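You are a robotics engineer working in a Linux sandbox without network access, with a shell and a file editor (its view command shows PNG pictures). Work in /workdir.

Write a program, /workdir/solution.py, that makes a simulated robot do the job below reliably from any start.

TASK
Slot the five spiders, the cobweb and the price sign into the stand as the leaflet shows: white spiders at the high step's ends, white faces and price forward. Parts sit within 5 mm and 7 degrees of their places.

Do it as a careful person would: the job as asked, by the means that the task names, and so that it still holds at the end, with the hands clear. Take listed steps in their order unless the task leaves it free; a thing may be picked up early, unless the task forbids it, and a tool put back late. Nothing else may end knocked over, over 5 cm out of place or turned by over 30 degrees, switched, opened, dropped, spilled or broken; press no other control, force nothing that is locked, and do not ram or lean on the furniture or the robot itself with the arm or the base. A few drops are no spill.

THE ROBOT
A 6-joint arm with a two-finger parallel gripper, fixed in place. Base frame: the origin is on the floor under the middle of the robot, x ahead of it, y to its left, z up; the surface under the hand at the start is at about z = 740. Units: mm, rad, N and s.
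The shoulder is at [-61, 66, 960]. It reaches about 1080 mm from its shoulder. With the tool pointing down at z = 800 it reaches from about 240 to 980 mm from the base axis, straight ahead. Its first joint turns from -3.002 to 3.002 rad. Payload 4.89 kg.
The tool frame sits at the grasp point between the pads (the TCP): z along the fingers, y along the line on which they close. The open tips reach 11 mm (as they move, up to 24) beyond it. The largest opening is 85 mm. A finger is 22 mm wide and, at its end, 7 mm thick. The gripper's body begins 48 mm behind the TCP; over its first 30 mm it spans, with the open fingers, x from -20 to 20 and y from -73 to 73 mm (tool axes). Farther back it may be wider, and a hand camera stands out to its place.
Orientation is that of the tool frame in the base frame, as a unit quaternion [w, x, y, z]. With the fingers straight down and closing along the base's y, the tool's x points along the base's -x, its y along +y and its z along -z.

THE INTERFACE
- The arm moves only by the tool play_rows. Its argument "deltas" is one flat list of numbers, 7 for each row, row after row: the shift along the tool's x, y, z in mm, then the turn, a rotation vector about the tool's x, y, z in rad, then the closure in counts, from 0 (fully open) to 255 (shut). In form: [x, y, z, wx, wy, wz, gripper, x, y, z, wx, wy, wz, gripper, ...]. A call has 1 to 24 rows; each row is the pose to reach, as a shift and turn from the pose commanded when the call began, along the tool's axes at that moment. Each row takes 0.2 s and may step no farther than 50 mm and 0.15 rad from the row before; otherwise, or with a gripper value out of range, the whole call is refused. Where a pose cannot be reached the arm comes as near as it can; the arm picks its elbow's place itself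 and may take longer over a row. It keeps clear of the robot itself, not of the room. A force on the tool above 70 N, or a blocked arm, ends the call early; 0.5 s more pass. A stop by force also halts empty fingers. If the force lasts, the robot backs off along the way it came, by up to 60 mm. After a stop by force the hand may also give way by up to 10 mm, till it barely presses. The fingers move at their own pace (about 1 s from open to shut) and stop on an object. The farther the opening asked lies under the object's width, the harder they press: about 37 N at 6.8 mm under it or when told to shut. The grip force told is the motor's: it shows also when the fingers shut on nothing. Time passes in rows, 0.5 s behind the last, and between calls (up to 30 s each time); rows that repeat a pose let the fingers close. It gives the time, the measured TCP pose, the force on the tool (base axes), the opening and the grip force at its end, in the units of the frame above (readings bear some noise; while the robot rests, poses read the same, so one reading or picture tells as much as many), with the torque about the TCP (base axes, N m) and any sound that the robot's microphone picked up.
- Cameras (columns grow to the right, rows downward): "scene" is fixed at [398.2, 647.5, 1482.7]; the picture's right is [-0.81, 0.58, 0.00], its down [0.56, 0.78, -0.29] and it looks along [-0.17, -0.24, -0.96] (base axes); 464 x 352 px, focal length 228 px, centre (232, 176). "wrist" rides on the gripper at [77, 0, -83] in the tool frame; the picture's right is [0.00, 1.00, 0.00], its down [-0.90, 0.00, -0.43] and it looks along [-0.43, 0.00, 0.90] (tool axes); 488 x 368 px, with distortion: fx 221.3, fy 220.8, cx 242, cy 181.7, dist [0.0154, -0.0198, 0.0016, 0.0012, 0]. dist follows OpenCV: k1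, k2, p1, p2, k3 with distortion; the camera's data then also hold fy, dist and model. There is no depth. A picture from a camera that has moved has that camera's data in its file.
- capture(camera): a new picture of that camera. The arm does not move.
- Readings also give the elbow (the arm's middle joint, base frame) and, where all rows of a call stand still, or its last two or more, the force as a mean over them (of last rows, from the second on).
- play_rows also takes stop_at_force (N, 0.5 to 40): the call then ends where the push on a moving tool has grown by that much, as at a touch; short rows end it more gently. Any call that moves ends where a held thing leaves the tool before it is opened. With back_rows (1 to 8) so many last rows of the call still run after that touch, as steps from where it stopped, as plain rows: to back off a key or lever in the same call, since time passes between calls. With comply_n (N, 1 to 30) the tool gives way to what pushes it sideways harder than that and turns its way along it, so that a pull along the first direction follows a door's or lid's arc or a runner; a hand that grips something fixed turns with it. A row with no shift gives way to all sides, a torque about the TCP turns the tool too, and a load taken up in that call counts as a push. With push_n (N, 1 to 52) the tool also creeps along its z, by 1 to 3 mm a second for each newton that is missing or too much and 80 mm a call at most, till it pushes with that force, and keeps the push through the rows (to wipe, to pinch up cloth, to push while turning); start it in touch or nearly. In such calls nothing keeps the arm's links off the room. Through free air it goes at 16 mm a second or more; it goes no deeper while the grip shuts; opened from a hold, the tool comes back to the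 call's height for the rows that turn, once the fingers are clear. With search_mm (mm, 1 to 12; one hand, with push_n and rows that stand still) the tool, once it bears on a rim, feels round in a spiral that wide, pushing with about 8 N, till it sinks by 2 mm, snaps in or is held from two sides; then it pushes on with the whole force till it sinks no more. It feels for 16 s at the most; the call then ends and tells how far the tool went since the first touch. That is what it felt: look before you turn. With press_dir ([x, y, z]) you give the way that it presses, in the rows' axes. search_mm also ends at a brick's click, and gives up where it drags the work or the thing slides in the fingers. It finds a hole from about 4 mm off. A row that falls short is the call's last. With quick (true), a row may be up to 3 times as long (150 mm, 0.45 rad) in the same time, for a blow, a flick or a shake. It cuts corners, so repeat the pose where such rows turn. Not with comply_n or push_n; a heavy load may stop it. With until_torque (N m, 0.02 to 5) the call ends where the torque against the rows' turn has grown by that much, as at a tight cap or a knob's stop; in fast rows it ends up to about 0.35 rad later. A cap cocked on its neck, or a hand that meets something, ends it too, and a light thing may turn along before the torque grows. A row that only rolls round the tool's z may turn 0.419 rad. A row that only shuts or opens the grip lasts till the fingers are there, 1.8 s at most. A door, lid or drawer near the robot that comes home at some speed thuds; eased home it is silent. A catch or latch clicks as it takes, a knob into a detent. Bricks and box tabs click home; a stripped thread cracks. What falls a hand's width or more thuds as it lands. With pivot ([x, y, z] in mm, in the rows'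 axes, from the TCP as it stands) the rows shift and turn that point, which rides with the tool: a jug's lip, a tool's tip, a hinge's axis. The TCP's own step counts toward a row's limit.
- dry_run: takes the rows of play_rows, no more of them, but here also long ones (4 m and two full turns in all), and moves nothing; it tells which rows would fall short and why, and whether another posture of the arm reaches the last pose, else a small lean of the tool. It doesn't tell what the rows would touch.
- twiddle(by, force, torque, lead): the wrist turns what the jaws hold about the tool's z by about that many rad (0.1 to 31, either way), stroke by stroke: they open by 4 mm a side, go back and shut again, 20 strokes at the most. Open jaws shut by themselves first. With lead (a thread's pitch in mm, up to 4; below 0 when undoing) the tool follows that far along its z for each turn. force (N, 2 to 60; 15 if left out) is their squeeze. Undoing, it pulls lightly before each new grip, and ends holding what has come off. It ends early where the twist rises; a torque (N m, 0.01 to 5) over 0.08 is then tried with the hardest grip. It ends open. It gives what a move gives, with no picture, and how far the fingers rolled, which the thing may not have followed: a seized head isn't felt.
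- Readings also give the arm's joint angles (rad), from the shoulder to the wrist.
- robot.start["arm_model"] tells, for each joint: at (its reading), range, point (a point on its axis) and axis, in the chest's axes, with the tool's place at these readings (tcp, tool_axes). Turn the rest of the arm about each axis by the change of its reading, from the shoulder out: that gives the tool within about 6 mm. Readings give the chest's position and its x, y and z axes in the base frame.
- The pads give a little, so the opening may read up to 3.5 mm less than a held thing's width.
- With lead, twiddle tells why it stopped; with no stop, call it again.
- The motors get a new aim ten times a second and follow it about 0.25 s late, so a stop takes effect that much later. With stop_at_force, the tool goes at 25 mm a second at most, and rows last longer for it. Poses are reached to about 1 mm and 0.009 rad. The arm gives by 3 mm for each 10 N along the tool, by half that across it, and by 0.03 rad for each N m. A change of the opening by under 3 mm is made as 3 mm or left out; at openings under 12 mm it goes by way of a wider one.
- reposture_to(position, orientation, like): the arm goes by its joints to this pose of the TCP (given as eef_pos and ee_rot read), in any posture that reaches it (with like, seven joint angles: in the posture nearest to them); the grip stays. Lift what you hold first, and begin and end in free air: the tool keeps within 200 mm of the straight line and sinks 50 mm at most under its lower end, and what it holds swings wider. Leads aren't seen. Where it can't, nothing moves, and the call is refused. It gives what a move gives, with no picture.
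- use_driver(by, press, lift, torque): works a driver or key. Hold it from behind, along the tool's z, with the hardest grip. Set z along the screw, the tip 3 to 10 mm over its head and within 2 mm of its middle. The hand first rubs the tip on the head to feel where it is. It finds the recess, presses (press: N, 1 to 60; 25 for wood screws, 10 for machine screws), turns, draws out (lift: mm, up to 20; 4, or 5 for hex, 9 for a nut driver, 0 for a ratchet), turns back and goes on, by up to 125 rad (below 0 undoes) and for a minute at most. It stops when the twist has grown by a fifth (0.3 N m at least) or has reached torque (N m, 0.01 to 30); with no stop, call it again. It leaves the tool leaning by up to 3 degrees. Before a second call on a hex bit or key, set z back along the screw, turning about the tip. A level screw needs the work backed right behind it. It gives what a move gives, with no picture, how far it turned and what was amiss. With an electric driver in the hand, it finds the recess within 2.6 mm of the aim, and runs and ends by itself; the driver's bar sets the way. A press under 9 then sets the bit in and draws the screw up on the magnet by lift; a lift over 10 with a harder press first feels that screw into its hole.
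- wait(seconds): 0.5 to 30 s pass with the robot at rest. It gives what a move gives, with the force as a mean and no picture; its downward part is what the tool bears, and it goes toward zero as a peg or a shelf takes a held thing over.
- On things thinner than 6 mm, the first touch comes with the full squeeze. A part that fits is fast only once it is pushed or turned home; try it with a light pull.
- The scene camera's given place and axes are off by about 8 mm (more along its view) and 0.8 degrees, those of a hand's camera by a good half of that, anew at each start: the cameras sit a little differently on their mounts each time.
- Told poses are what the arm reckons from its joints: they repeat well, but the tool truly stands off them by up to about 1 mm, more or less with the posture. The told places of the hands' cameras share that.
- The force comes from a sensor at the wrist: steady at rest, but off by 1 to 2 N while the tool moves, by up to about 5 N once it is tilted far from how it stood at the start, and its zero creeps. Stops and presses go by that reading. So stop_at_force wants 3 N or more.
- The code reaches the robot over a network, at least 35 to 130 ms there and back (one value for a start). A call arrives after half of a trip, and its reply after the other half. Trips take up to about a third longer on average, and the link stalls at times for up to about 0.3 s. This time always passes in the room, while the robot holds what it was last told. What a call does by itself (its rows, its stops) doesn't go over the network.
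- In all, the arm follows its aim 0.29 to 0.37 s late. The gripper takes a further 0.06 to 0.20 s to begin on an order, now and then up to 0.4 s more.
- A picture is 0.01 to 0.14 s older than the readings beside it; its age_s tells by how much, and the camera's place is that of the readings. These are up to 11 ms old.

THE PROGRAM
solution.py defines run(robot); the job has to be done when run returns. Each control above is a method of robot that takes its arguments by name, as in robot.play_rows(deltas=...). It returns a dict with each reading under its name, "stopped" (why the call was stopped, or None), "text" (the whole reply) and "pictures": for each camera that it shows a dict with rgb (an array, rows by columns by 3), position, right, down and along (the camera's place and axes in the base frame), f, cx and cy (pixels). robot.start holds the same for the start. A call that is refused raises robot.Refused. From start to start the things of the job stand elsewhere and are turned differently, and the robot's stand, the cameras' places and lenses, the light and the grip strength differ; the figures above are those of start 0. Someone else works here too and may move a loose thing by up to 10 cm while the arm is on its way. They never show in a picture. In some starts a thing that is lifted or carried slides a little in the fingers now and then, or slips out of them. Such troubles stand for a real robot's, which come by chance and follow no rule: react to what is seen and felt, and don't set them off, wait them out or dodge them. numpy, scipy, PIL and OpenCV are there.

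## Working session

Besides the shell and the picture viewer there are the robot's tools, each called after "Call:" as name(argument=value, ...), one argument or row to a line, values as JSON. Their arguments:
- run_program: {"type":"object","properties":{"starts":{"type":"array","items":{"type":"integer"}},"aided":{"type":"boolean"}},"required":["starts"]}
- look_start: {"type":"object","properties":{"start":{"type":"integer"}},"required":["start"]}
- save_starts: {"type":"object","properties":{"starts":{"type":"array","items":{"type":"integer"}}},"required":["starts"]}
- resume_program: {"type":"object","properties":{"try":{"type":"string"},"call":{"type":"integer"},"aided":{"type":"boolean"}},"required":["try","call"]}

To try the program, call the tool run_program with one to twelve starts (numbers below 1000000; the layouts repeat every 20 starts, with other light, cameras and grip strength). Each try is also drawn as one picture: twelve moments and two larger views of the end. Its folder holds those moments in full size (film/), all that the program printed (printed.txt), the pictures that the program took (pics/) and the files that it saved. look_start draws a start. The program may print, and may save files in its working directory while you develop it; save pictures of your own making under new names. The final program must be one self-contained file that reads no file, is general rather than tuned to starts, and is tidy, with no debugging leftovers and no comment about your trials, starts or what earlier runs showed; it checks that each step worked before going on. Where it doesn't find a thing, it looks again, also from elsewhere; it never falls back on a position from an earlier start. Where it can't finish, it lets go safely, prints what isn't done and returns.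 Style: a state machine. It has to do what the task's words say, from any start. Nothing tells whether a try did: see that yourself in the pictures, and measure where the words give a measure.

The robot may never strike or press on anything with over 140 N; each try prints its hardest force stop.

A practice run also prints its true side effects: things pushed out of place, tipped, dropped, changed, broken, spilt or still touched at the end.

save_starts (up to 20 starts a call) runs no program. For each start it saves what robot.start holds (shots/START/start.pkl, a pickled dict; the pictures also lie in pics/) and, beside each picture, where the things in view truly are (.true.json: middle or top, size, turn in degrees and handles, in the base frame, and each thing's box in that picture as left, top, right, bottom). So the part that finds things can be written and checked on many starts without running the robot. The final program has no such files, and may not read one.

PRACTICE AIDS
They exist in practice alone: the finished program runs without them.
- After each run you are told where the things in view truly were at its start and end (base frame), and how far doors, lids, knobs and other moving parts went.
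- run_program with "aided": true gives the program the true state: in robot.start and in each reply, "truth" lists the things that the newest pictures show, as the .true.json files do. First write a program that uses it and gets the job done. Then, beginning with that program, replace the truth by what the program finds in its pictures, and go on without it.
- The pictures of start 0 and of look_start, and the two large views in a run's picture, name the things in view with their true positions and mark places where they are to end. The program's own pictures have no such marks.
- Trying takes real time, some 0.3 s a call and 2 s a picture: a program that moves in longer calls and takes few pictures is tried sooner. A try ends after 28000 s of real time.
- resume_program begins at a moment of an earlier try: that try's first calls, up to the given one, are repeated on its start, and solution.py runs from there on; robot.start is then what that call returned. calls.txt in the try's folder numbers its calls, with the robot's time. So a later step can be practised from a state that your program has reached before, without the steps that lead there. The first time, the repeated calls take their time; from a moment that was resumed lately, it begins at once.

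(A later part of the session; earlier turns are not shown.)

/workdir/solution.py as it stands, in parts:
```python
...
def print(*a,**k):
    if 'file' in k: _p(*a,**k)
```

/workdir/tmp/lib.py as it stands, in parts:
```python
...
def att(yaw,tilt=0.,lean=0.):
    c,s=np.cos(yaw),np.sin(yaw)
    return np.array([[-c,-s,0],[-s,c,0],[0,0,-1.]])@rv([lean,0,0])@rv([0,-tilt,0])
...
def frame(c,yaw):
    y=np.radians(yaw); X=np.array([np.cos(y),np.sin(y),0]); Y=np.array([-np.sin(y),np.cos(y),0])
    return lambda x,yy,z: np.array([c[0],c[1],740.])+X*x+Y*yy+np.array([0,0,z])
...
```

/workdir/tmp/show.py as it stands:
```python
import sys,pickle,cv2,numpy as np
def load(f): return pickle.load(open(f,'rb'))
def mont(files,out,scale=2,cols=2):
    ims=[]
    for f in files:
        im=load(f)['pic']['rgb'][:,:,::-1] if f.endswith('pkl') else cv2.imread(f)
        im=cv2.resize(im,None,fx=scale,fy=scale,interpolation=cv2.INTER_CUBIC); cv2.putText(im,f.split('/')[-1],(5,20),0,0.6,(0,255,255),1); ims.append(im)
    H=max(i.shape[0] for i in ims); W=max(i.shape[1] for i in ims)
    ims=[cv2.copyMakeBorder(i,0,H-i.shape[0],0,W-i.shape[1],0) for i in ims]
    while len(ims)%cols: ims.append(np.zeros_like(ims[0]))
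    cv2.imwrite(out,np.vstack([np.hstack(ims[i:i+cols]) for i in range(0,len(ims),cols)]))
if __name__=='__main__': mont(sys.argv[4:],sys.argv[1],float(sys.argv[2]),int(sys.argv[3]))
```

View /workdir/tmp/a.png

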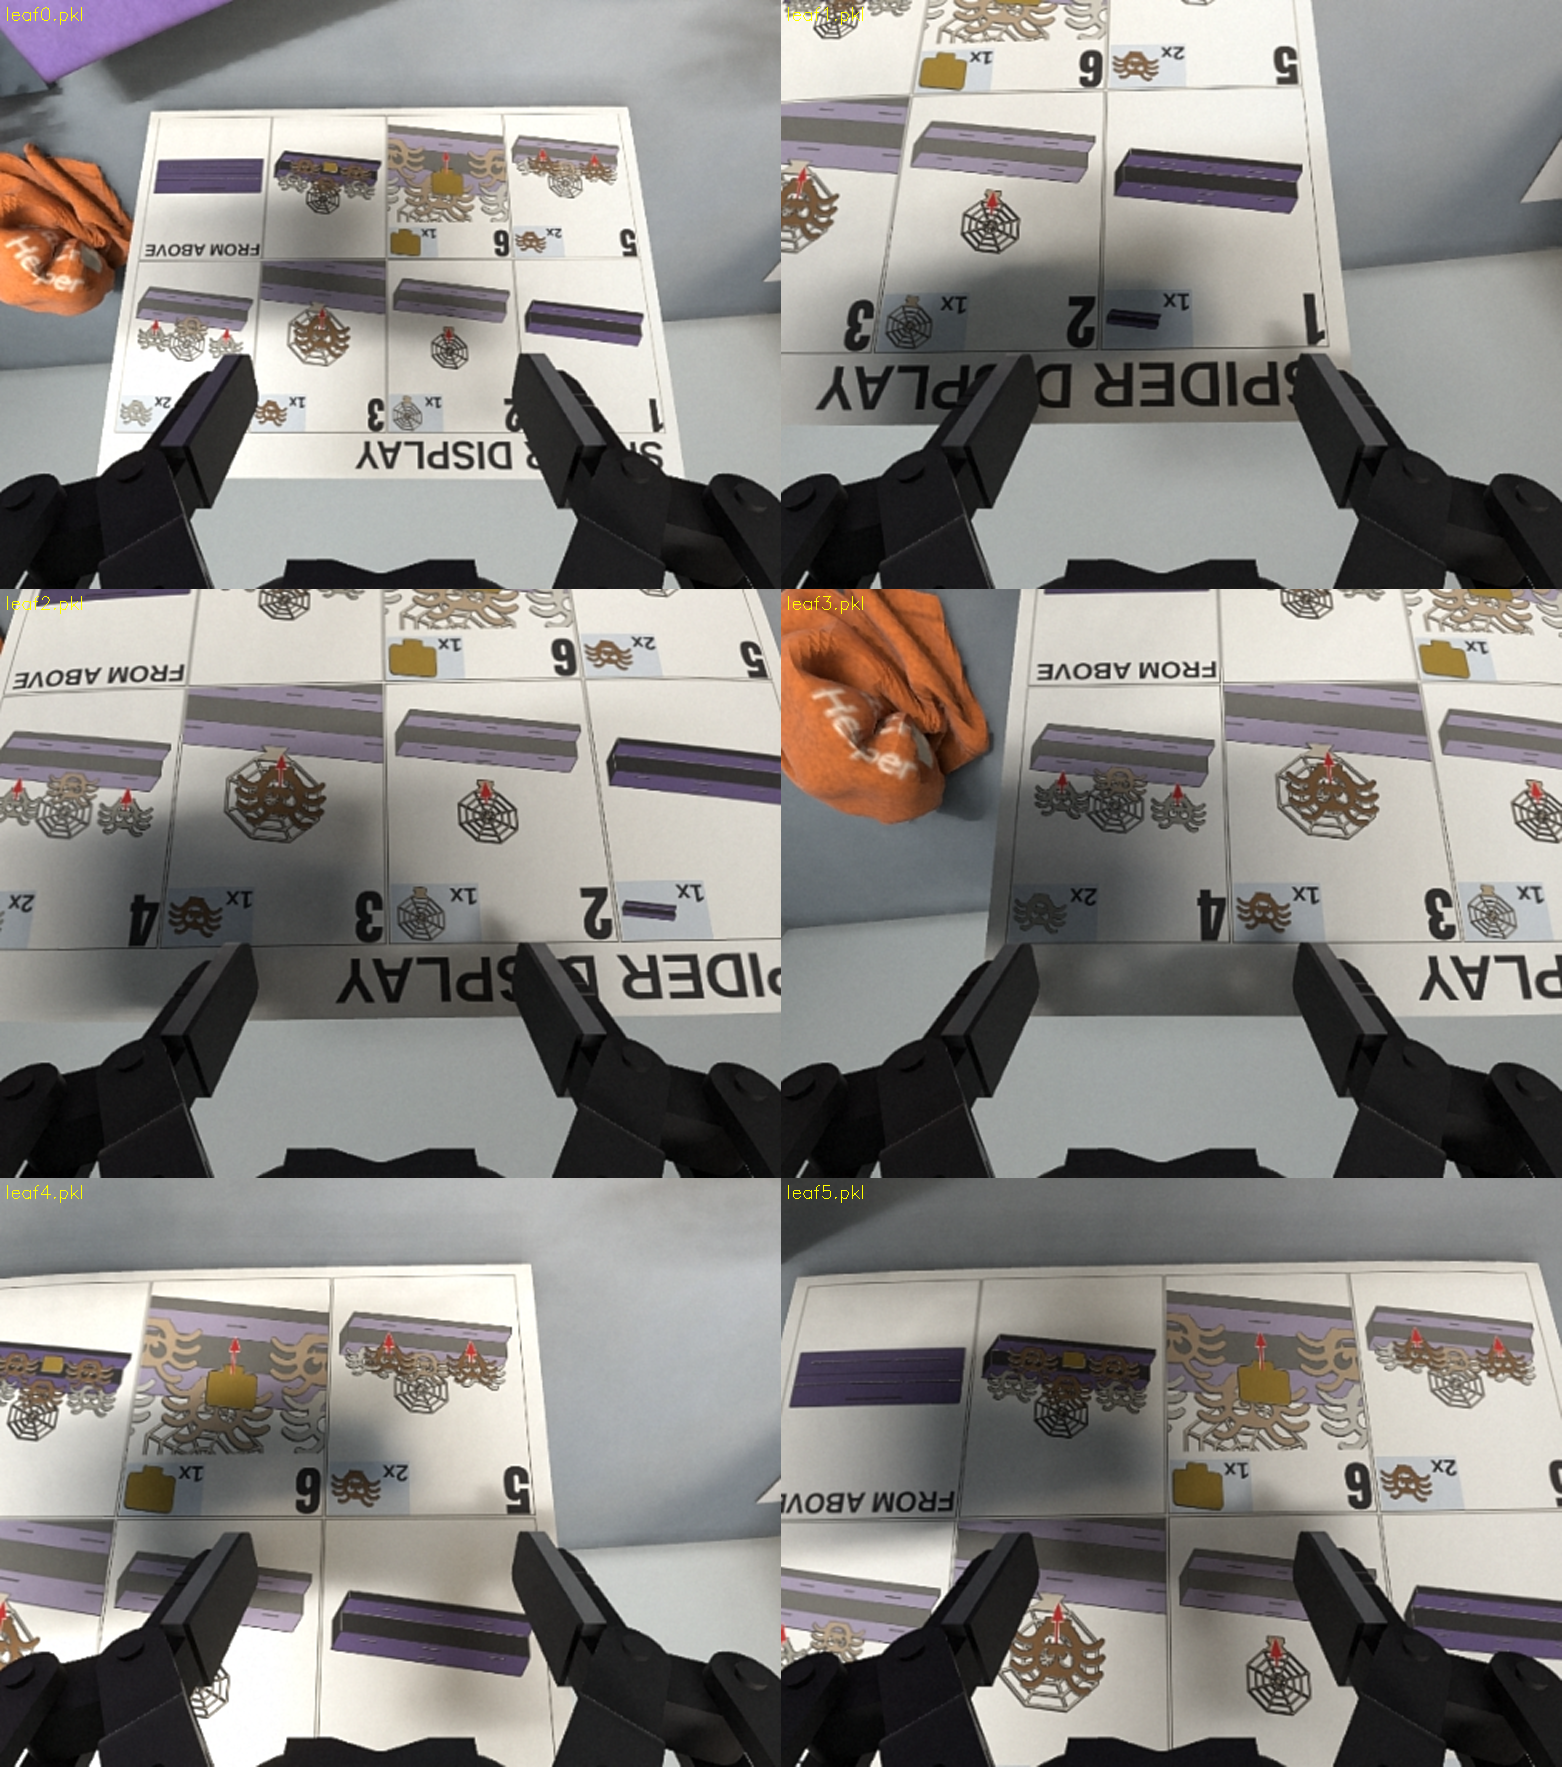

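View /workdir/tmp/b.png

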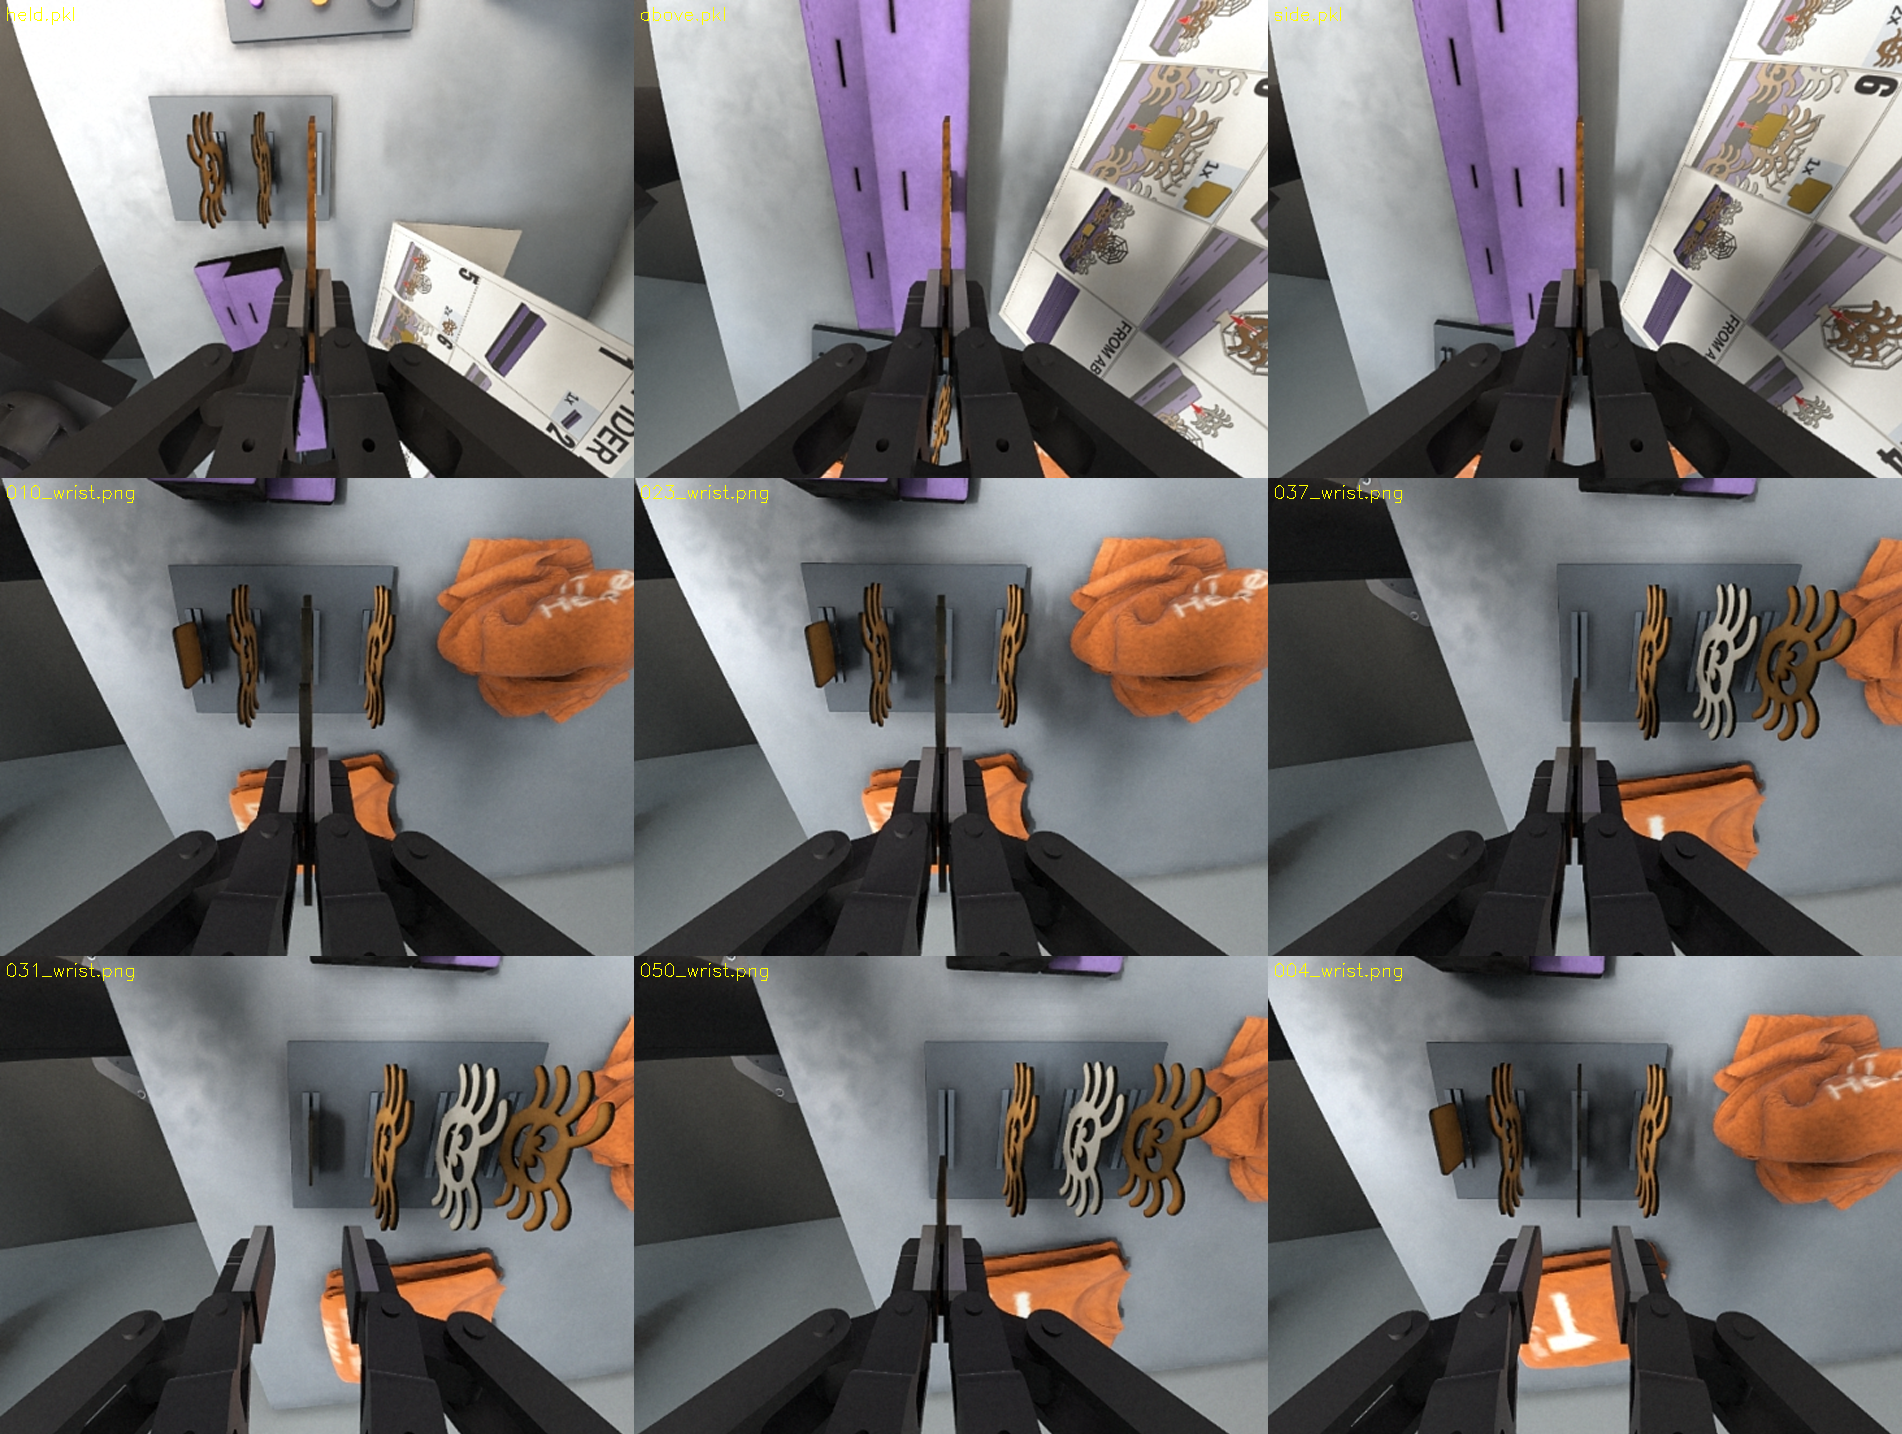

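```bash
mkdir -p /workdir/dev; cd /workdir/dev
cat > a_base.py <<'EOF'
"""Slots five spiders, a cobweb and a price sign into a stepped stand, in the leaflet's order.

Lengths are in mm, angles in rad, poses are 4x4 matrices in the base frame. The stand and the
cut-outs share one convention: x to the right seen from the front, y to the back, z up.
"""
import cv2
import numpy as np
from scipy.optimize import least_squares, minimize
from scipy.spatial.transform import Rotation

# ---------------------------------------------------------------- geometry

X, Y, Z = np.eye(3)
inv = np.linalg.inv
rad = np.radians


def shift(x=0.0, y=0.0, z=0.0):
    pose = np.eye(4)
    pose[:3, 3] = x, y, z
    return pose


def turn(vector):
    pose = np.eye(4)
    pose[:3, :3] = cv2.Rodrigues(np.array(vector, float))[0]
    return pose


def upright(x, y, z, yaw):
    return shift(x, y, z) @ turn(Z * yaw)


def apply(pose, points):
    return np.asarray(points, float) @ pose[:3, :3].T + pose[:3, 3]


def yaw_of(pose):
    return np.arctan2(-pose[0, 1], pose[1, 1])


def wrap(angle):
    return (angle + np.pi) % (2 * np.pi) - np.pi


def attitude(yaw, tilt=0.0, lean=0.0):
    """The tool pointing down, then tilted in the plane of its pads and leant across it."""
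    return turn(Z * yaw) @ turn(X * lean) @ turn(Y * (np.pi - tilt))


def angles_of(pose):
    yaw, lean = yaw_of(pose), np.arcsin(pose[2, 1])
    along = attitude(yaw, 0, lean)[:3, :3].T @ pose[:3, 2]
    return np.array([yaw, np.arctan2(-along[0], along[2]), lean])


EOF
cat > b_arm.py <<'EOF'
# ---------------------------------------------------------------- the arm

TABLE = 740.0
TIPS = 24.0                         # shut finger tips beyond the TCP
ARM_AXIS = np.array([60.0, 0.0])    # the first joint
WRIST_BACK, WRIST_ASIDE = 242.0, 134.0
CAMERA = shift(77, 0, -83) @ turn(Y * -0.4446) @ turn(Z * np.pi / 2)
OPEN, AJAR, LOOSE, SHUT = 0, 180, 215, 255


def heading(pose):
    """The first joint's angle at a tool pose."""
    x, y = apply(pose, -Z * WRIST_BACK)[:2] - ARM_AXIS
    return np.arctan2(y, x) - np.arcsin(min(1.0, WRIST_ASIDE / np.hypot(x, y)))


def wrist_roll(pose):
    """The last joint's angle at a tool pose. It cannot pass through half a turn."""
    across = turn(Z * heading(pose))[:3, 1]
    return np.arctan2(-across @ pose[:3, 0], across @ pose[:3, 1])


class Arm:
    def __init__(self, robot):
        self.robot = robot
        self.reading = robot.start
        self.grip = OPEN

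    @property
    def pose(self):
        w, x, y, z = self.reading["ee_rot"]
        return shift(*self.reading["eef_pos"]) @ turn(Rotation.from_quat([x, y, z, w]).as_rotvec())

    @property
    def force(self):
        return np.array(self.reading["wrist_force"])

    @property
    def holding(self):
        return self.grip == SHUT and 1.0 < self.reading["finger_gap"] < 6.0

    def rows(self, poses):
        back, rows = inv(self.pose), []
        for pose in poses:
            step = back @ pose
            rows += [*step[:3, 3], *Rotation.from_matrix(step[:3, :3]).as_rotvec(), self.grip]
        return [float(value) for value in rows]

    def play(self, poses, **options):
        """Goes through these poses. Tells whether the call ran to its end."""
        self.reading = self.robot.play_rows(deltas=self.rows(poses), **options)
        return not self.reading["stopped"] and "out of reach" not in self.reading["text"]

    def line(self, goal, step):
        """Poses along a straight line, turning the way round that the wrist allows."""
        ends = [self.pose, goal]
        first, last = [np.r_[pose[:3, 3], angles_of(pose)] for pose in ends]
        for values, pose in zip((first, last), ends):
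            values[3] = heading(pose) + wrap(values[3] - heading(pose))
        change = last - first
        count = int(max(np.linalg.norm(change[:3]) / step, np.abs(change[3:]).sum() / 0.12)) + 1
        between = [first + change * (i + 1) / count for i in range(count)]
        return [shift(*values[:3]) @ attitude(*values[3:]) for values in between]

    def move(self, goal, step=40.0, **options):
        while True:
            poses = self.line(goal, step)
            if not self.play(poses[:24], **options):
                return False
            if len(poses) <= 24:
                return True

    def rest(self, rows=2):
        return self.play([self.pose] * rows)

    def set_grip(self, grip):
        self.grip = grip
        return self.rest(1)


def looking(eye, target, yaw):
    """The tool pose that puts the hand camera at eye, facing target."""
    along = (target - eye) / np.linalg.norm(target - eye)
    right = turn(Z * yaw)[:3, 1]
    right = right - along * (right @ along)
    right /= np.linalg.norm(right)
    camera = shift(*eye)
    camera[:3, :3] = np.column_stack([right, np.cross(along, right), along])
    return camera @ inv(CAMERA)


EOF
cat > dbg.py <<'EOF'


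import pickle
def snap(arm, name, cam='wrist'):
    r = arm.robot.capture(camera=cam)
    pickle.dump({'pic': r['pictures'][cam], 'last': {k: v for k, v in arm.reading.items() if k != 'pictures'}, 'truth': r.get('truth')}, open(name + '.pkl', 'wb'))
    return r
_log = []
def log(*a):
    if not _log: _log.append(open('log.txt', 'w'))
    np.set_printoptions(suppress=True, precision=2, linewidth=200)
    _log[0].write(' '.join(str(x) for x in a) + '\n'); _log[0].flush()
EOF
cat > e_collect.py <<'EOF'
def run(robot):
    arm = Arm(robot)
    T = {}
    def learn(r):
        for t in r.get('truth') or []:
            if 'spider' in t['name'] and 'board' not in t['name']: T[t['name'], round(t['centre'][0] / 5), round(t['centre'][1] / 5)] = t
            else: T[t['name']] = t
    learn(robot.start)
    def go(p, tag):
        ok = arm.move(p); arm.rest()
        j = arm.reading['joint angles']
        log(tag, ok, arm.reading['text'][:200] if not ok else '', 'j1', j[0], round(heading(arm.pose), 3), 'j6', j[6], round(wrist_roll(arm.pose), 3))
        learn(snap(arm, tag))
    p = arm.pose; p[2, 3] = 1100; arm.move(p)
    st = [t for t in T.values() if 'stand' in t['name']][0]
    c = np.array([*st['centre'][:2], 780.0]); az = np.arctan2(c[1], c[0] - 60)
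    go(looking(c + [0, 0, 380], c, az), 'find')
    h = az - 0.25
    for i, (dy, tilt, ht, side) in enumerate([(-2.4, 0.0, 230, 0), (-0.8, 0.45, 210, 0), (0.0, 0.0, 210, 0.3), (0.8, -0.1, 230, -0.3), (2.4, 0.45, 210, 0)]):
        F = upright(*c, h + dy)
        go(looking(apply(F, [-np.tan(tilt) * ht, np.tan(side) * ht, ht + 30]), apply(F, [0, 0, 30]), h + dy), 'cal%d' % i)
    p = arm.pose; p[2, 3] = 1080; arm.move(p)
    for i, da in enumerate([-0.55, 0.55]):
        F = upright(60, 0, 740, az + da)
        r = np.hypot(c[0] - 60, c[1])
        go(looking(apply(F, [r - 190, 0, 400]), apply(F, [r + 40, 0, 0]), az + da), 'survey%d' % i)
    parts = [t for t in T.values() if t['name'] in ('brown display spider', 'white display spider', 'cobweb cutout', 'price sign')]
    parts.sort(key=lambda t: (np.arctan2(t['centre'][1], t['centre'][0] - 60) < az, np.hypot(*t['centre'][:2])))
    prev = None
    for i, t in enumerate(parts):
        P = upright(*t['centre'][:2], 753, rad(t['yaw']))
        top = t['size'][1]
        if prev is not None and np.linalg.norm(prev - P[:3, 3]) > 150:
            p = arm.pose; p[2, 3] = 1060; arm.move(p)
            q = looking(apply(P, [0, -95, 380]), apply(P, [0, 20, 50]), rad(t['yaw']) + np.pi / 2); arm.move(q)
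        prev = P[:3, 3]
        go(looking(apply(P, [0, -105, 290]), apply(P, [0, 25, 50]), rad(t['yaw']) + np.pi / 2), 'front%d' % i)
    pickle.dump(parts + [st], open('things.pkl', 'wb'))
EOF
cat a_base.py b_arm.py dbg.py e_collect.py > ../solution.py
python - <<'EOF'
import sys; sys.path.insert(0,'/workdir'); sys.path.insert(0,'/workdir/tmp')
from solution import *
import lib
print(CAMERA.round(3), lib.CAM_R.round(3))
print(attitude(0.3,0.4,0)[:3,:3]-lib.att(0.3,0.4,0), angles_of(attitude(2,0.5,0.2)))
print(heading(shift(156.2,458,1052)@attitude(0)), wrist_roll(shift(156.2,458,1052)@attitude(0)))
EOF
```

```text
[[  0.     -0.903  -0.43   77.   ]
 [  1.      0.      0.      0.   ]
 [  0.     -0.43    0.903 -83.   ]
 [  0.      0.      0.      1.   ]] [[ 0.    -0.903 -0.43 ]
 [ 1.     0.     0.   ]
 [ 0.    -0.43   0.903]]
[[0. 0. 0.]
 [0. 0. 0.]
 [0. 0. 0.]] [2.  0.5 0.2]
1.0733696977460156 -1.0733696977460156
```

```bash
cd /workdir/dev; sed -i 's/np.arctan2(-across @ pose\[:3, 0\], across/np.arctan2(across @ pose[:3, 0], across/' b_arm.py; cat a_base.py b_arm.py dbg.py e_collect.py > ../solution.py
```

```text
(no output)
```

Call:
run_program(
  starts=[0,1,2,3,4,5,6,7,8,9],
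  aided=true,
)

```text
start 0: the program ran to its end; ended at 66 s after 49 calls; force stops 0; side effects: none; picture: runs/009_start0/film.png
truly, at the start (base frame, mm): stepped display stand middle [332.0, 474.0, 772.0], turned 124.0 degrees; brown display spider middle [18.0, 661.0, 803.0], turned -40.0 degrees; brown display spider middle [517.0, 192.0, 803.0], turned -54.0 degrees; brown display spider middle [614.0, 262.0, 803.0], turned -54.0 degrees; white display spider middle [56.0, 707.0, 803.0], turned -40.0 degrees; white display spider middle [565.0, 227.0, 803.0], turned -54.0 degrees; cobweb cutout middle [93.0, 751.0, 836.0], turned -40.0 degrees; price sign middle [468.0, 157.0, 782.0], turned -54.0 degrees; spider and cobweb board middle [37.0, 684.0, 751.0], turned -40.0 degrees
truly, at the end (base frame, mm): stepped display stand middle [332.0, 474.0, 772.0], turned 124.0 degrees; brown display spider middle [18.0, 661.0, 803.0], turned -40.0 degrees; brown display spider middle [517.0, 192.0, 803.0], turned -54.0 degrees; brown display spider middle [614.0, 262.0, 803.0], turned -54.0 degrees; white display spider middle [56.0, 707.0, 803.0], turned -40.0 degrees; white display spider middle [565.0, 227.0, 803.0], turned -54.0 degrees; cobweb cutout middle [93.0, 751.0, 836.0], turned -40.0 degrees; price sign middle [468.0, 157.0, 782.0], turned -54.0 degrees; spider and price board middle [541.0, 209.0, 751.0], turned -54.0 degrees; orange t-shirt middle [749.0, 380.0, 772.0], its own corners (two of the hem, then the upper outer ends) [[696.0, 321.0, 741.0], [741.0, 378.0, 741.0], [853.0, 345.0, 741.0], [656.0, 396.0, 741.0]], the middle of its top edge [824.0, 423.0, 745.0], 21% lying open; folded orange t-shirt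 middle [717.0, 32.0, 771.0], turned -44.0 degrees; folded orange t-shirt middle [722.0, 42.0, 750.0], turned -46.0 degrees

start 1: the program ran to its end; ended at 64 s after 49 calls; force stops 0; side effects: none; picture: runs/009_start1/film.png
truly, at the start (base frame, mm): stepped display stand middle [389.0, 326.0, 772.0], turned 128.0 degrees; brown display spider middle [120.0, 530.0, 803.0], turned -44.0 degrees; brown display spider middle [599.0, 53.0, 803.0], turned -60.0 degrees; brown display spider middle [702.0, 114.0, 803.0], turned -60.0 degrees; white display spider middle [161.0, 573.0, 803.0], turned -44.0 degrees; white display spider middle [651.0, 84.0, 803.0], turned -60.0 degrees; cobweb cutout middle [202.0, 614.0, 836.0], turned -44.0 degrees; price sign middle [547.0, 23.0, 782.0], turned -60.0 degrees; spider leaflet middle [588.0, 496.0, 873.0], turned -52.0 degrees; spider and cobweb board middle [141.0, 551.0, 751.0], turned -44.0 degrees
truly, at the end (base frame, mm): stepped display stand middle [389.0, 326.0, 772.0], turned 128.0 degrees; brown display spider middle [120.0, 530.0, 803.0], turned -44.0 degrees; brown display spider middle [599.0, 53.0, 803.0], turned -60.0 degrees; brown display spider middle [702.0, 114.0, 803.0], turned -60.0 degrees; white display spider middle [161.0, 573.0, 803.0], turned -44.0 degrees; white display spider middle [651.0, 84.0, 803.0], turned -60.0 degrees; cobweb cutout middle [202.0, 614.0, 836.0], turned -44.0 degrees; price sign middle [547.0, 23.0, 782.0], turned -60.0 degrees; spider and price board middle [625.0, 69.0, 751.0], turned -60.0 degrees; orange t-shirt middle [819.0, 239.0, 772.0], its own corners (two of the hem, then the upper outer ends) [[767.0, 179.0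, 741.0], [812.0, 236.0, 741.0], [924.0, 204.0, 741.0], [726.0, 254.0, 741.0]], the middle of its top edge [894.0, 282.0, 745.0], 21% lying open; folded orange t-shirt middle [788.0, -109.0, 771.0], turned -44.0 degrees; folded orange t-shirt middle [792.0, -100.0, 750.0], turned -46.0 degrees; spider leaflet middle [588.0, 496.0, 873.0], turned -52.0 degrees

start 2: the program ran to its end; ended at 71 s after 49 calls; force stops 0; side effects: none; picture: runs/009_start2/film.png
truly, at the start (base frame, mm): stepped display stand middle [395.0, 618.0, 772.0], turned -34.0 degrees; brown display spider middle [116.0, 786.0, 803.0], turned -42.0 degrees; brown display spider middle [605.0, 314.0, 803.0], turned -45.0 degrees; brown display spider middle [690.0, 399.0, 803.0], turned -45.0 degrees; white display spider middle [156.0, 831.0, 803.0], turned -42.0 degrees; white display spider middle [647.0, 357.0, 803.0], turned -45.0 degrees; cobweb cutout middle [194.0, 874.0, 836.0], turned -42.0 degrees; price sign middle [563.0, 272.0, 782.0], turned -45.0 degrees; spider and price board middle [626.0, 336.0, 751.0], turned -45.0 degrees; folded orange t-shirt middle [788.0, 173.0, 771.0], turned -44.0 degrees; folded orange t-shirt middle [792.0, 183.0, 750.0], turned -46.0 degrees
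truly, at the end (base frame, mm): stepped display stand middle [395.0, 618.0, 772.0], turned -34.0 degrees; brown display spider middle [116.0, 786.0, 803.0], turned -42.0 degrees; brown display spider middle [605.0, 314.0, 803.0], turned -45.0 degrees; brown display spider middle [690.0, 399.0, 803.0], turned -45.0 degrees; white display spider middle [156.0, 831.0, 803.0], turned -42.0 degrees; white display spider middle [647.0, 357.0, 803.0], turned -45.0 degrees; cobweb cutout middle [194.0, 874.0, 836.0], turned -42.0 degrees; price sign middle [563.0, 272.0, 782.0], turned -45.0 degrees; spider and price board middle [626.0, 336.0, 751.0], turned -45.0 degrees; orange t-shirt middle [819.0, 521.0, 772.0], its own corners (two of the hem, then the upper outer ends) [[767.0, 462.0, 741.0], [812.0, 519.0, 741.0], [924.0, 487.0, 741.0], [726.0, 537.0, 741.0]], the middle of its top edge [894.0, 565.0, 745.0], 21% lying open; folded orange t-shirt middle [788.0, 173.0, 771.0], turned -44.0 degrees; folded orange t-shirt middle [792.0, 183.0, 750.0], turned -46.0 degrees

start 3: the program ran to its end; ended at 61 s after 49 calls; force stops 0; side effects: none; picture: runs/009_start3/film.png
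truly, at the start (base frame, mm): stepped display stand middle [335.0, 406.0, 772.0], turned 42.0 degrees; brown display spider middle [22.0, 604.0, 803.0], turned -41.0 degrees; brown display spider middle [526.0, 149.0, 803.0], turned -42.0 degrees; brown display spider middle [606.0, 239.0, 803.0], turned -42.0 degrees; white display spider middle [61.0, 649.0, 803.0], turned -41.0 degrees; white display spider middle [566.0, 194.0, 803.0], turned -42.0 degrees; cobweb cutout middle [99.0, 693.0, 836.0], turned -41.0 degrees; price sign middle [486.0, 105.0, 782.0], turned -42.0 degrees; spider and price board middle [546.0, 172.0, 751.0], turned -42.0 degrees; folded orange t-shirt middle [753.0, -3.0, 771.0], turned -44.0 degrees; folded orange t-shirt middle [757.0, 7.0, 750.0], turned -46.0 degrees; orange t-shirt middle [784.0, 345.0, 772.0], its own corners (two of the hem, then the upper outer ends) [[731.0, 285.0, 741.0], [776.0, 343.0, 741.0], [888.0, 310.0, 741.0], [691.0, 360.0, 741.0]], the middle of its top edge [859.0, 388.0, 745.0], 21% lying open
truly, at the end (base frame, mm): stepped display stand middle [335.0, 406.0, 772.0], turned 42.0 degrees; brown display spider middle [22.0, 604.0, 803.0], turned -41.0 degrees; brown display spider middle [526.0, 149.0, 803.0], turned -42.0 degrees; brown display spider middle [606.0, 239.0, 803.0], turned -42.0 degrees; white display spider middle [61.0, 649.0, 803.0], turned -41.0 degrees; white display spider middle [566.0, 194.0, 803.0], turned -42.0 degrees; cobweb cutout middle [99.0, 693.0, 836.0], turned -41.0 degrees; spider and price board middle [546.0, 172.0, 751.0], turned -42.0 degrees; orange t-shirt middle [784.0, 345.0, 772.0], its own corners (two of the hem, then the upper outer ends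) [[731.0, 285.0, 741.0], [776.0, 343.0, 741.0], [888.0, 310.0, 741.0], [691.0, 360.0, 741.0]], the middle of its top edge [859.0, 388.0, 745.0], 21% lying open; folded orange t-shirt middle [753.0, -3.0, 771.0], turned -44.0 degrees; folded orange t-shirt middle [757.0, 7.0, 750.0], turned -46.0 degrees

start 4: the program ran to its end; ended at 68 s after 49 calls; force stops 0; side effects: none; picture: runs/009_start4/film.png
truly, at the start (base frame, mm): stepped display stand middle [395.0, 449.0, 772.0], turned -43.0 degrees; brown display spider middle [54.0, 630.0, 803.0], turned -46.0 degrees; brown display spider middle [532.0, 124.0, 803.0], turned -60.0 degrees; brown display spider middle [635.0, 185.0, 803.0], turned -60.0 degrees; white display spider middle [97.0, 671.0, 803.0], turned -46.0 degrees; white display spider middle [583.0, 154.0, 803.0], turned -60.0 degrees; cobweb cutout middle [139.0, 711.0, 836.0], turned -46.0 degrees; price sign middle [480.0, 93.0, 782.0], turned -60.0 degrees; spider leaflet middle [590.0, 656.0, 873.0], turned -35.0 degrees; spider and price board middle [557.0, 139.0, 751.0], turned -60.0 degrees; orange t-shirt middle [784.0, 345.0, 772.0], its own corners (two of the hem, then the upper outer ends) [[731.0, 285.0, 741.0], [776.0, 343.0, 741.0], [888.0, 310.0, 741.0], [691.0, 360.0, 741.0]], the middle of its top edge [859.0, 388.0, 745.0], 21% lying open
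truly, at the end (base frame, mm): stepped display stand middle [395.0, 449.0, 772.0], turned -43.0 degrees; brown display spider middle [54.0, 630.0, 803.0], turned -46.0 degrees; brown display spider middle [532.0, 124.0, 803.0], turned -60.0 degrees; brown display spider middle [635.0, 185.0, 803.0], turned -60.0 degrees; white display spider middle [97.0, 671.0, 803.0], turned -46.0 degrees; white display spider middle [583.0, 154.0, 803.0], turned -60.0 degrees; cobweb cutout middle [139.0, 711.0, 836.0], turned -46.0 degrees; spider and price board middle [557.0, 139.0, 751.0], turned -60.0 degrees; folded orange t-shirt middle [753.0, -3.0, 771.0], turned -44.0 degrees; folded orange t-shirt middle [757.0, 7.0, 750.0], turned -46.0 degrees; orange t-shirt middle [784.0, 345.0, 772.0], its own corners (two of the hem, then the upper outer ends) [[731.0, 285.0, 741.0], [776.0, 343.0, 741.0], [888.0, 310.0, 741.0], [691.0, 360.0, 741.0]], the middle of its top edge [859.0, 388.0, 745.0], 21% lying open

start 5: the program ran to its end; ended at 59 s after 49 calls; force stops 0; side effects: none; picture: runs/009_start5/film.png
truly, at the start (base frame, mm): stepped display stand middle [331.0, 401.0, 772.0], turned -146.0 degrees; brown display spider middle [6.0, 639.0, 803.0], turned -44.0 degrees; brown display spider middle [448.0, 202.0, 803.0], turned -51.0 degrees; brown display spider middle [541.0, 278.0, 803.0], turned -51.0 degrees; white display spider middle [48.0, 682.0, 803.0], turned -44.0 degrees; white display spider middle [494.0, 240.0, 803.0], turned -51.0 degrees; cobweb cutout middle [88.0, 723.0, 836.0], turned -44.0 degrees; price sign middle [401.0, 165.0, 782.0], turned -51.0 degrees; spider and cobweb board middle [27.0,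 660.0, 751.0], turned -44.0 degrees; dust cap middle [-53.0, 880.0, 760.0], turned -45.0 degrees; spacer ring middle [-103.0, 930.0, 764.0], turned -45.0 degrees; focus lens middle [-7.0, 926.0, 763.0], turned -45.0 degrees; lens parts board middle [-32.0, 951.0, 751.0], turned -45.0 degrees; seal ring middle [-57.0, 976.0, 763.0], turned -45.0 degrees
truly, at the end (base frame, mm): stepped display stand middle [331.0, 401.0, 772.0], turned -146.0 degrees; brown display spider middle [6.0, 639.0, 803.0], turned -44.0 degrees; brown display spider middle [448.0, 202.0, 803.0], turned -51.0 degrees; brown display spider middle [541.0, 278.0, 803.0], turned -51.0 degrees; white display spider middle [48.0, 682.0, 803.0], turned -44.0 degrees; white display spider middle [494.0, 240.0, 803.0], turned -51.0 degrees; cobweb cutout middle [88.0, 723.0, 836.0], turned -44.0 degrees; price sign middle [401.0, 165.0, 782.0], turned -51.0 degrees; spider and price board middle [471.0, 221.0, 751.0], turned -51.0 degrees; orange t-shirt middle [713.0, 415.0, 772.0], its own corners (two of the hem, then the upper outer ends) [[661.0, 356.0, 741.0], [705.0, 413.0, 741.0], [818.0, 381.0, 741.0], [620.0, 431.0, 741.0]], the middle of its top edge [788.0, 459.0, 745.0], 21% lying open; folded orange t-shirt middle [682.0, 67.0, 771.0], turned -44.0 degrees; folded orange t-shirt middle [686.0, 77.0, 750.0], turned -46.0 degrees

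start 6: the program ran to its end; ended at 72 s after 49 calls; force stops 0; side effects: none; picture: runs/009_start6/film.png
truly, at the start (base frame, mm): stepped display stand middle [510.0, 456.0, 772.0], turned -48.0 degrees; brown display spider middle [227.0, 631.0, 803.0], turned -32.0 degrees; brown display spider middle [663.0, 117.0, 803.0], turned -44.0 degrees; brown display spider middle [747.0, 203.0, 803.0], turned -44.0 degrees; white display spider middle [259.0, 681.0, 803.0], turned -32.0 degrees; white display spider middle [705.0, 160.0, 803.0], turned -44.0 degrees; cobweb cutout middle [290.0, 730.0, 836.0], turned -32.0 degrees; price sign middle [621.0, 74.0, 782.0], turned -44.0 degrees; spider and price board middle [684.0, 138.0, 751.0], turned -44.0 degrees
truly, at the end (base frame, mm): stepped display stand middle [510.0, 456.0, 772.0], turned -48.0 degrees; brown display spider middle [227.0, 631.0, 803.0], turned -32.0 degrees; brown display spider middle [663.0, 117.0, 803.0], turned -44.0 degrees; brown display spider middle [747.0, 203.0, 803.0], turned -44.0 degrees; white display spider middle [259.0, 681.0, 803.0], turned -32.0 degrees; white display spider middle [705.0, 160.0, 803.0], turned -44.0 degrees; cobweb cutout middle [290.0, 730.0, 836.0], turned -32.0 degrees; price sign middle [621.0, 74.0, 782.0], turned -44.0 degrees; spider and price board middle [684.0, 138.0, 751.0], turned -44.0 degrees; folded orange t-shirt middle [894.0, -3.0, 771.0], turned -44.0 degrees; orange t-shirt middle [925.0, 345.0, 772.0], its own corners (two of the hem, then the upper outer ends) [[873.0, 285.0, 741.0], [918.0, 343.0, 741.0], [1030.0, 310.0, 741.0], [832.0, 360.0, 741.0]], the middle of its top edge [1000.0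, 388.0, 745.0], 21% lying open; folded orange t-shirt middle [898.0, 7.0, 750.0], turned -46.0 degrees

start 7: the program ran to its end; ended at 72 s after 49 calls; force stops 0; side effects: none; picture: runs/009_start7/film.png
truly, at the start (base frame, mm): stepped display stand middle [410.0, 505.0, 772.0], turned 102.0 degrees; brown display spider middle [158.0, 706.0, 803.0], turned -40.0 degrees; brown display spider middle [621.0, 185.0, 803.0], turned -47.0 degrees; brown display spider middle [708.0, 267.0, 803.0], turned -47.0 degrees; white display spider middle [196.0, 752.0, 803.0], turned -40.0 degrees; white display spider middle [665.0, 226.0, 803.0], turned -47.0 degrees; cobweb cutout middle [233.0, 797.0, 836.0], turned -40.0 degrees; price sign middle [578.0, 144.0, 782.0], turned -47.0 degrees
truly, at the end (base frame, mm): stepped display stand middle [410.0, 505.0, 772.0], turned 102.0 degrees; brown display spider middle [158.0, 706.0, 803.0], turned -40.0 degrees; brown display spider middle [621.0, 185.0, 803.0], turned -47.0 degrees; brown display spider middle [708.0, 267.0, 803.0], turned -47.0 degrees; white display spider middle [196.0, 752.0, 803.0], turned -40.0 degrees; white display spider middle [665.0, 226.0, 803.0], turned -47.0 degrees; cobweb cutout middle [233.0, 797.0, 836.0], turned -40.0 degrees; price sign middle [578.0, 144.0, 782.0], turned -47.0 degrees; spider and price board middle [643.0, 206.0, 751.0], turned -47.0 degrees; folded orange t-shirt middle [823.0, 67.0, 771.0], turned -44.0 degrees; orange t-shirt middle [855.0, 415.0, 772.0], its own corners (two of the hem, then the upper outer ends) [[802.0, 356.0, 741.0], [847.0, 413.0, 741.0], [959.0, 381.0, 741.0], [762.0, 431.0, 741.0]], the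 middle of its top edge [930.0, 459.0, 745.0], 21% lying open; folded orange t-shirt middle [828.0, 77.0, 750.0], turned -46.0 degrees

start 8: the program ran to its end; ended at 70 s after 49 calls; force stops 0; side effects: none; picture: runs/009_start8/film.png
truly, at the start (base frame, mm): stepped display stand middle [408.0, 556.0, 772.0], turned 78.0 degrees; brown display spider middle [172.0, 723.0, 803.0], turned -39.0 degrees; brown display spider middle [624.0, 228.0, 803.0], turned -54.0 degrees; brown display spider middle [722.0, 298.0, 803.0], turned -54.0 degrees; white display spider middle [210.0, 770.0, 803.0], turned -39.0 degrees; white display spider middle [673.0, 263.0, 803.0], turned -54.0 degrees; cobweb cutout middle [247.0, 814.0, 836.0], turned -39.0 degrees; price sign middle [575.0, 193.0, 782.0], turned -54.0 degrees; spider and price board middle [648.0, 246.0, 751.0], turned -54.0 degrees; folded orange t-shirt middle [859.0, 103.0, 771.0], turned -44.0 degrees
truly, at the end (base frame, mm): stepped display stand middle [408.0, 556.0, 772.0], turned 78.0 degrees; brown display spider middle [172.0, 723.0, 803.0], turned -39.0 degrees; brown display spider middle [624.0, 228.0, 803.0], turned -54.0 degrees; brown display spider middle [722.0, 298.0, 803.0], turned -54.0 degrees; white display spider middle [210.0, 770.0, 803.0], turned -39.0 degrees; white display spider middle [673.0, 263.0, 803.0], turned -54.0 degrees; cobweb cutout middle [247.0, 814.0, 836.0], turned -39.0 degrees; price sign middle [575.0, 193.0, 782.0], turned -54.0 degrees; spider and price board middle [648.0, 246.0, 751.0], turned -54.0 degrees; folded orange t-shirt middle [859.0, 103.0, 771.0], turned -44.0 degrees; orange t-shirt middle [890.0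, 451.0, 772.0], its own corners (two of the hem, then the upper outer ends) [[838.0, 391.0, 741.0], [882.0, 449.0, 741.0], [994.0, 416.0, 741.0], [797.0, 466.0, 741.0]], the middle of its top edge [965.0, 494.0, 745.0], 21% lying open; folded orange t-shirt middle [863.0, 113.0, 750.0], turned -46.0 degrees

start 9: the program ran to its end; ended at 66 s after 49 calls; force stops 0; side effects: none; picture: runs/009_start9/film.png
truly, at the start (base frame, mm): stepped display stand middle [290.0, 418.0, 772.0], turned -6.0 degrees; brown display spider middle [6.0, 629.0, 803.0], turned -50.0 degrees; brown display spider middle [490.0, 163.0, 803.0], turned -47.0 degrees; brown display spider middle [577.0, 246.0, 803.0], turned -47.0 degrees; white display spider middle [52.0, 668.0, 803.0], turned -50.0 degrees; white display spider middle [533.0, 204.0, 803.0], turned -47.0 degrees; cobweb cutout middle [97.0, 705.0, 836.0], turned -50.0 degrees; price sign middle [446.0, 122.0, 782.0], turned -47.0 degrees; spider and cobweb board middle [29.0, 649.0, 751.0], turned -50.0 degrees
truly, at the end (base frame, mm): stepped display stand middle [290.0, 418.0, 772.0], turned -6.0 degrees; brown display spider middle [6.0, 629.0, 803.0], turned -50.0 degrees; brown display spider middle [490.0, 163.0, 803.0], turned -47.0 degrees; brown display spider middle [577.0, 246.0, 803.0], turned -47.0 degrees; white display spider middle [52.0, 668.0, 803.0], turned -50.0 degrees; white display spider middle [533.0, 204.0, 803.0], turned -47.0 degrees; cobweb cutout middle [97.0, 705.0, 836.0], turned -50.0 degrees; price sign middle [446.0, 122.0, 782.0], turned -47.0 degrees; spider and price board middle [511.0, 184.0, 751.0], turned -47.0 degrees; orange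 t-shirt middle [749.0, 380.0, 772.0], its own corners (two of the hem, then the upper outer ends) [[696.0, 321.0, 741.0], [741.0, 378.0, 741.0], [853.0, 345.0, 741.0], [656.0, 396.0, 741.0]], the middle of its top edge [824.0, 423.0, 745.0], 21% lying open; folded orange t-shirt middle [717.0, 32.0, 771.0], turned -44.0 degrees; folded orange t-shirt middle [722.0, 42.0, 750.0], turned -46.0 degrees
```

```bash
cd /workdir; grep -h False runs/009_*/log.txt | head; cat runs/009_start0/log.txt | head -9; cd tmp; python show.py a.png 0.8 5 $(for s in 0 3 5 8; do for n in find survey0 survey1 front1 front6; do echo ../runs/009_start$s/$n.pkl; done; done)
```

```text
survey1 False clock: 45.5
front0 False clock: 47.7
front1 False clock: 50.0
front2 False clock: 52.3
survey1 False clock: 44.2
front0 False clock: 46.4
front1 False clock: 48.6
front2 False clock: 50.7
cal3 False clock: 27.3
survey1 False clock: 43.0
find True  j1 0.852 0.853 j6 -0.182 -0.181
cal0 True  j1 0.583 0.584 j6 2.232 2.235
cal1 True  j1 0.838 0.839 j6 0.84 0.839
cal2 True  j1 0.942 0.942 j6 0.258 0.259
cal3 True  j1 0.873 0.872 j6 -0.731 -0.729
cal4 True  j1 0.768 0.768 j6 -2.431 -2.431
survey0 True  j1 0.176 0.176 j6 -0.328 -0.329
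survey1 False clock: 45.5
eef_pos: [266.5, 315.3, 1062.3]
```

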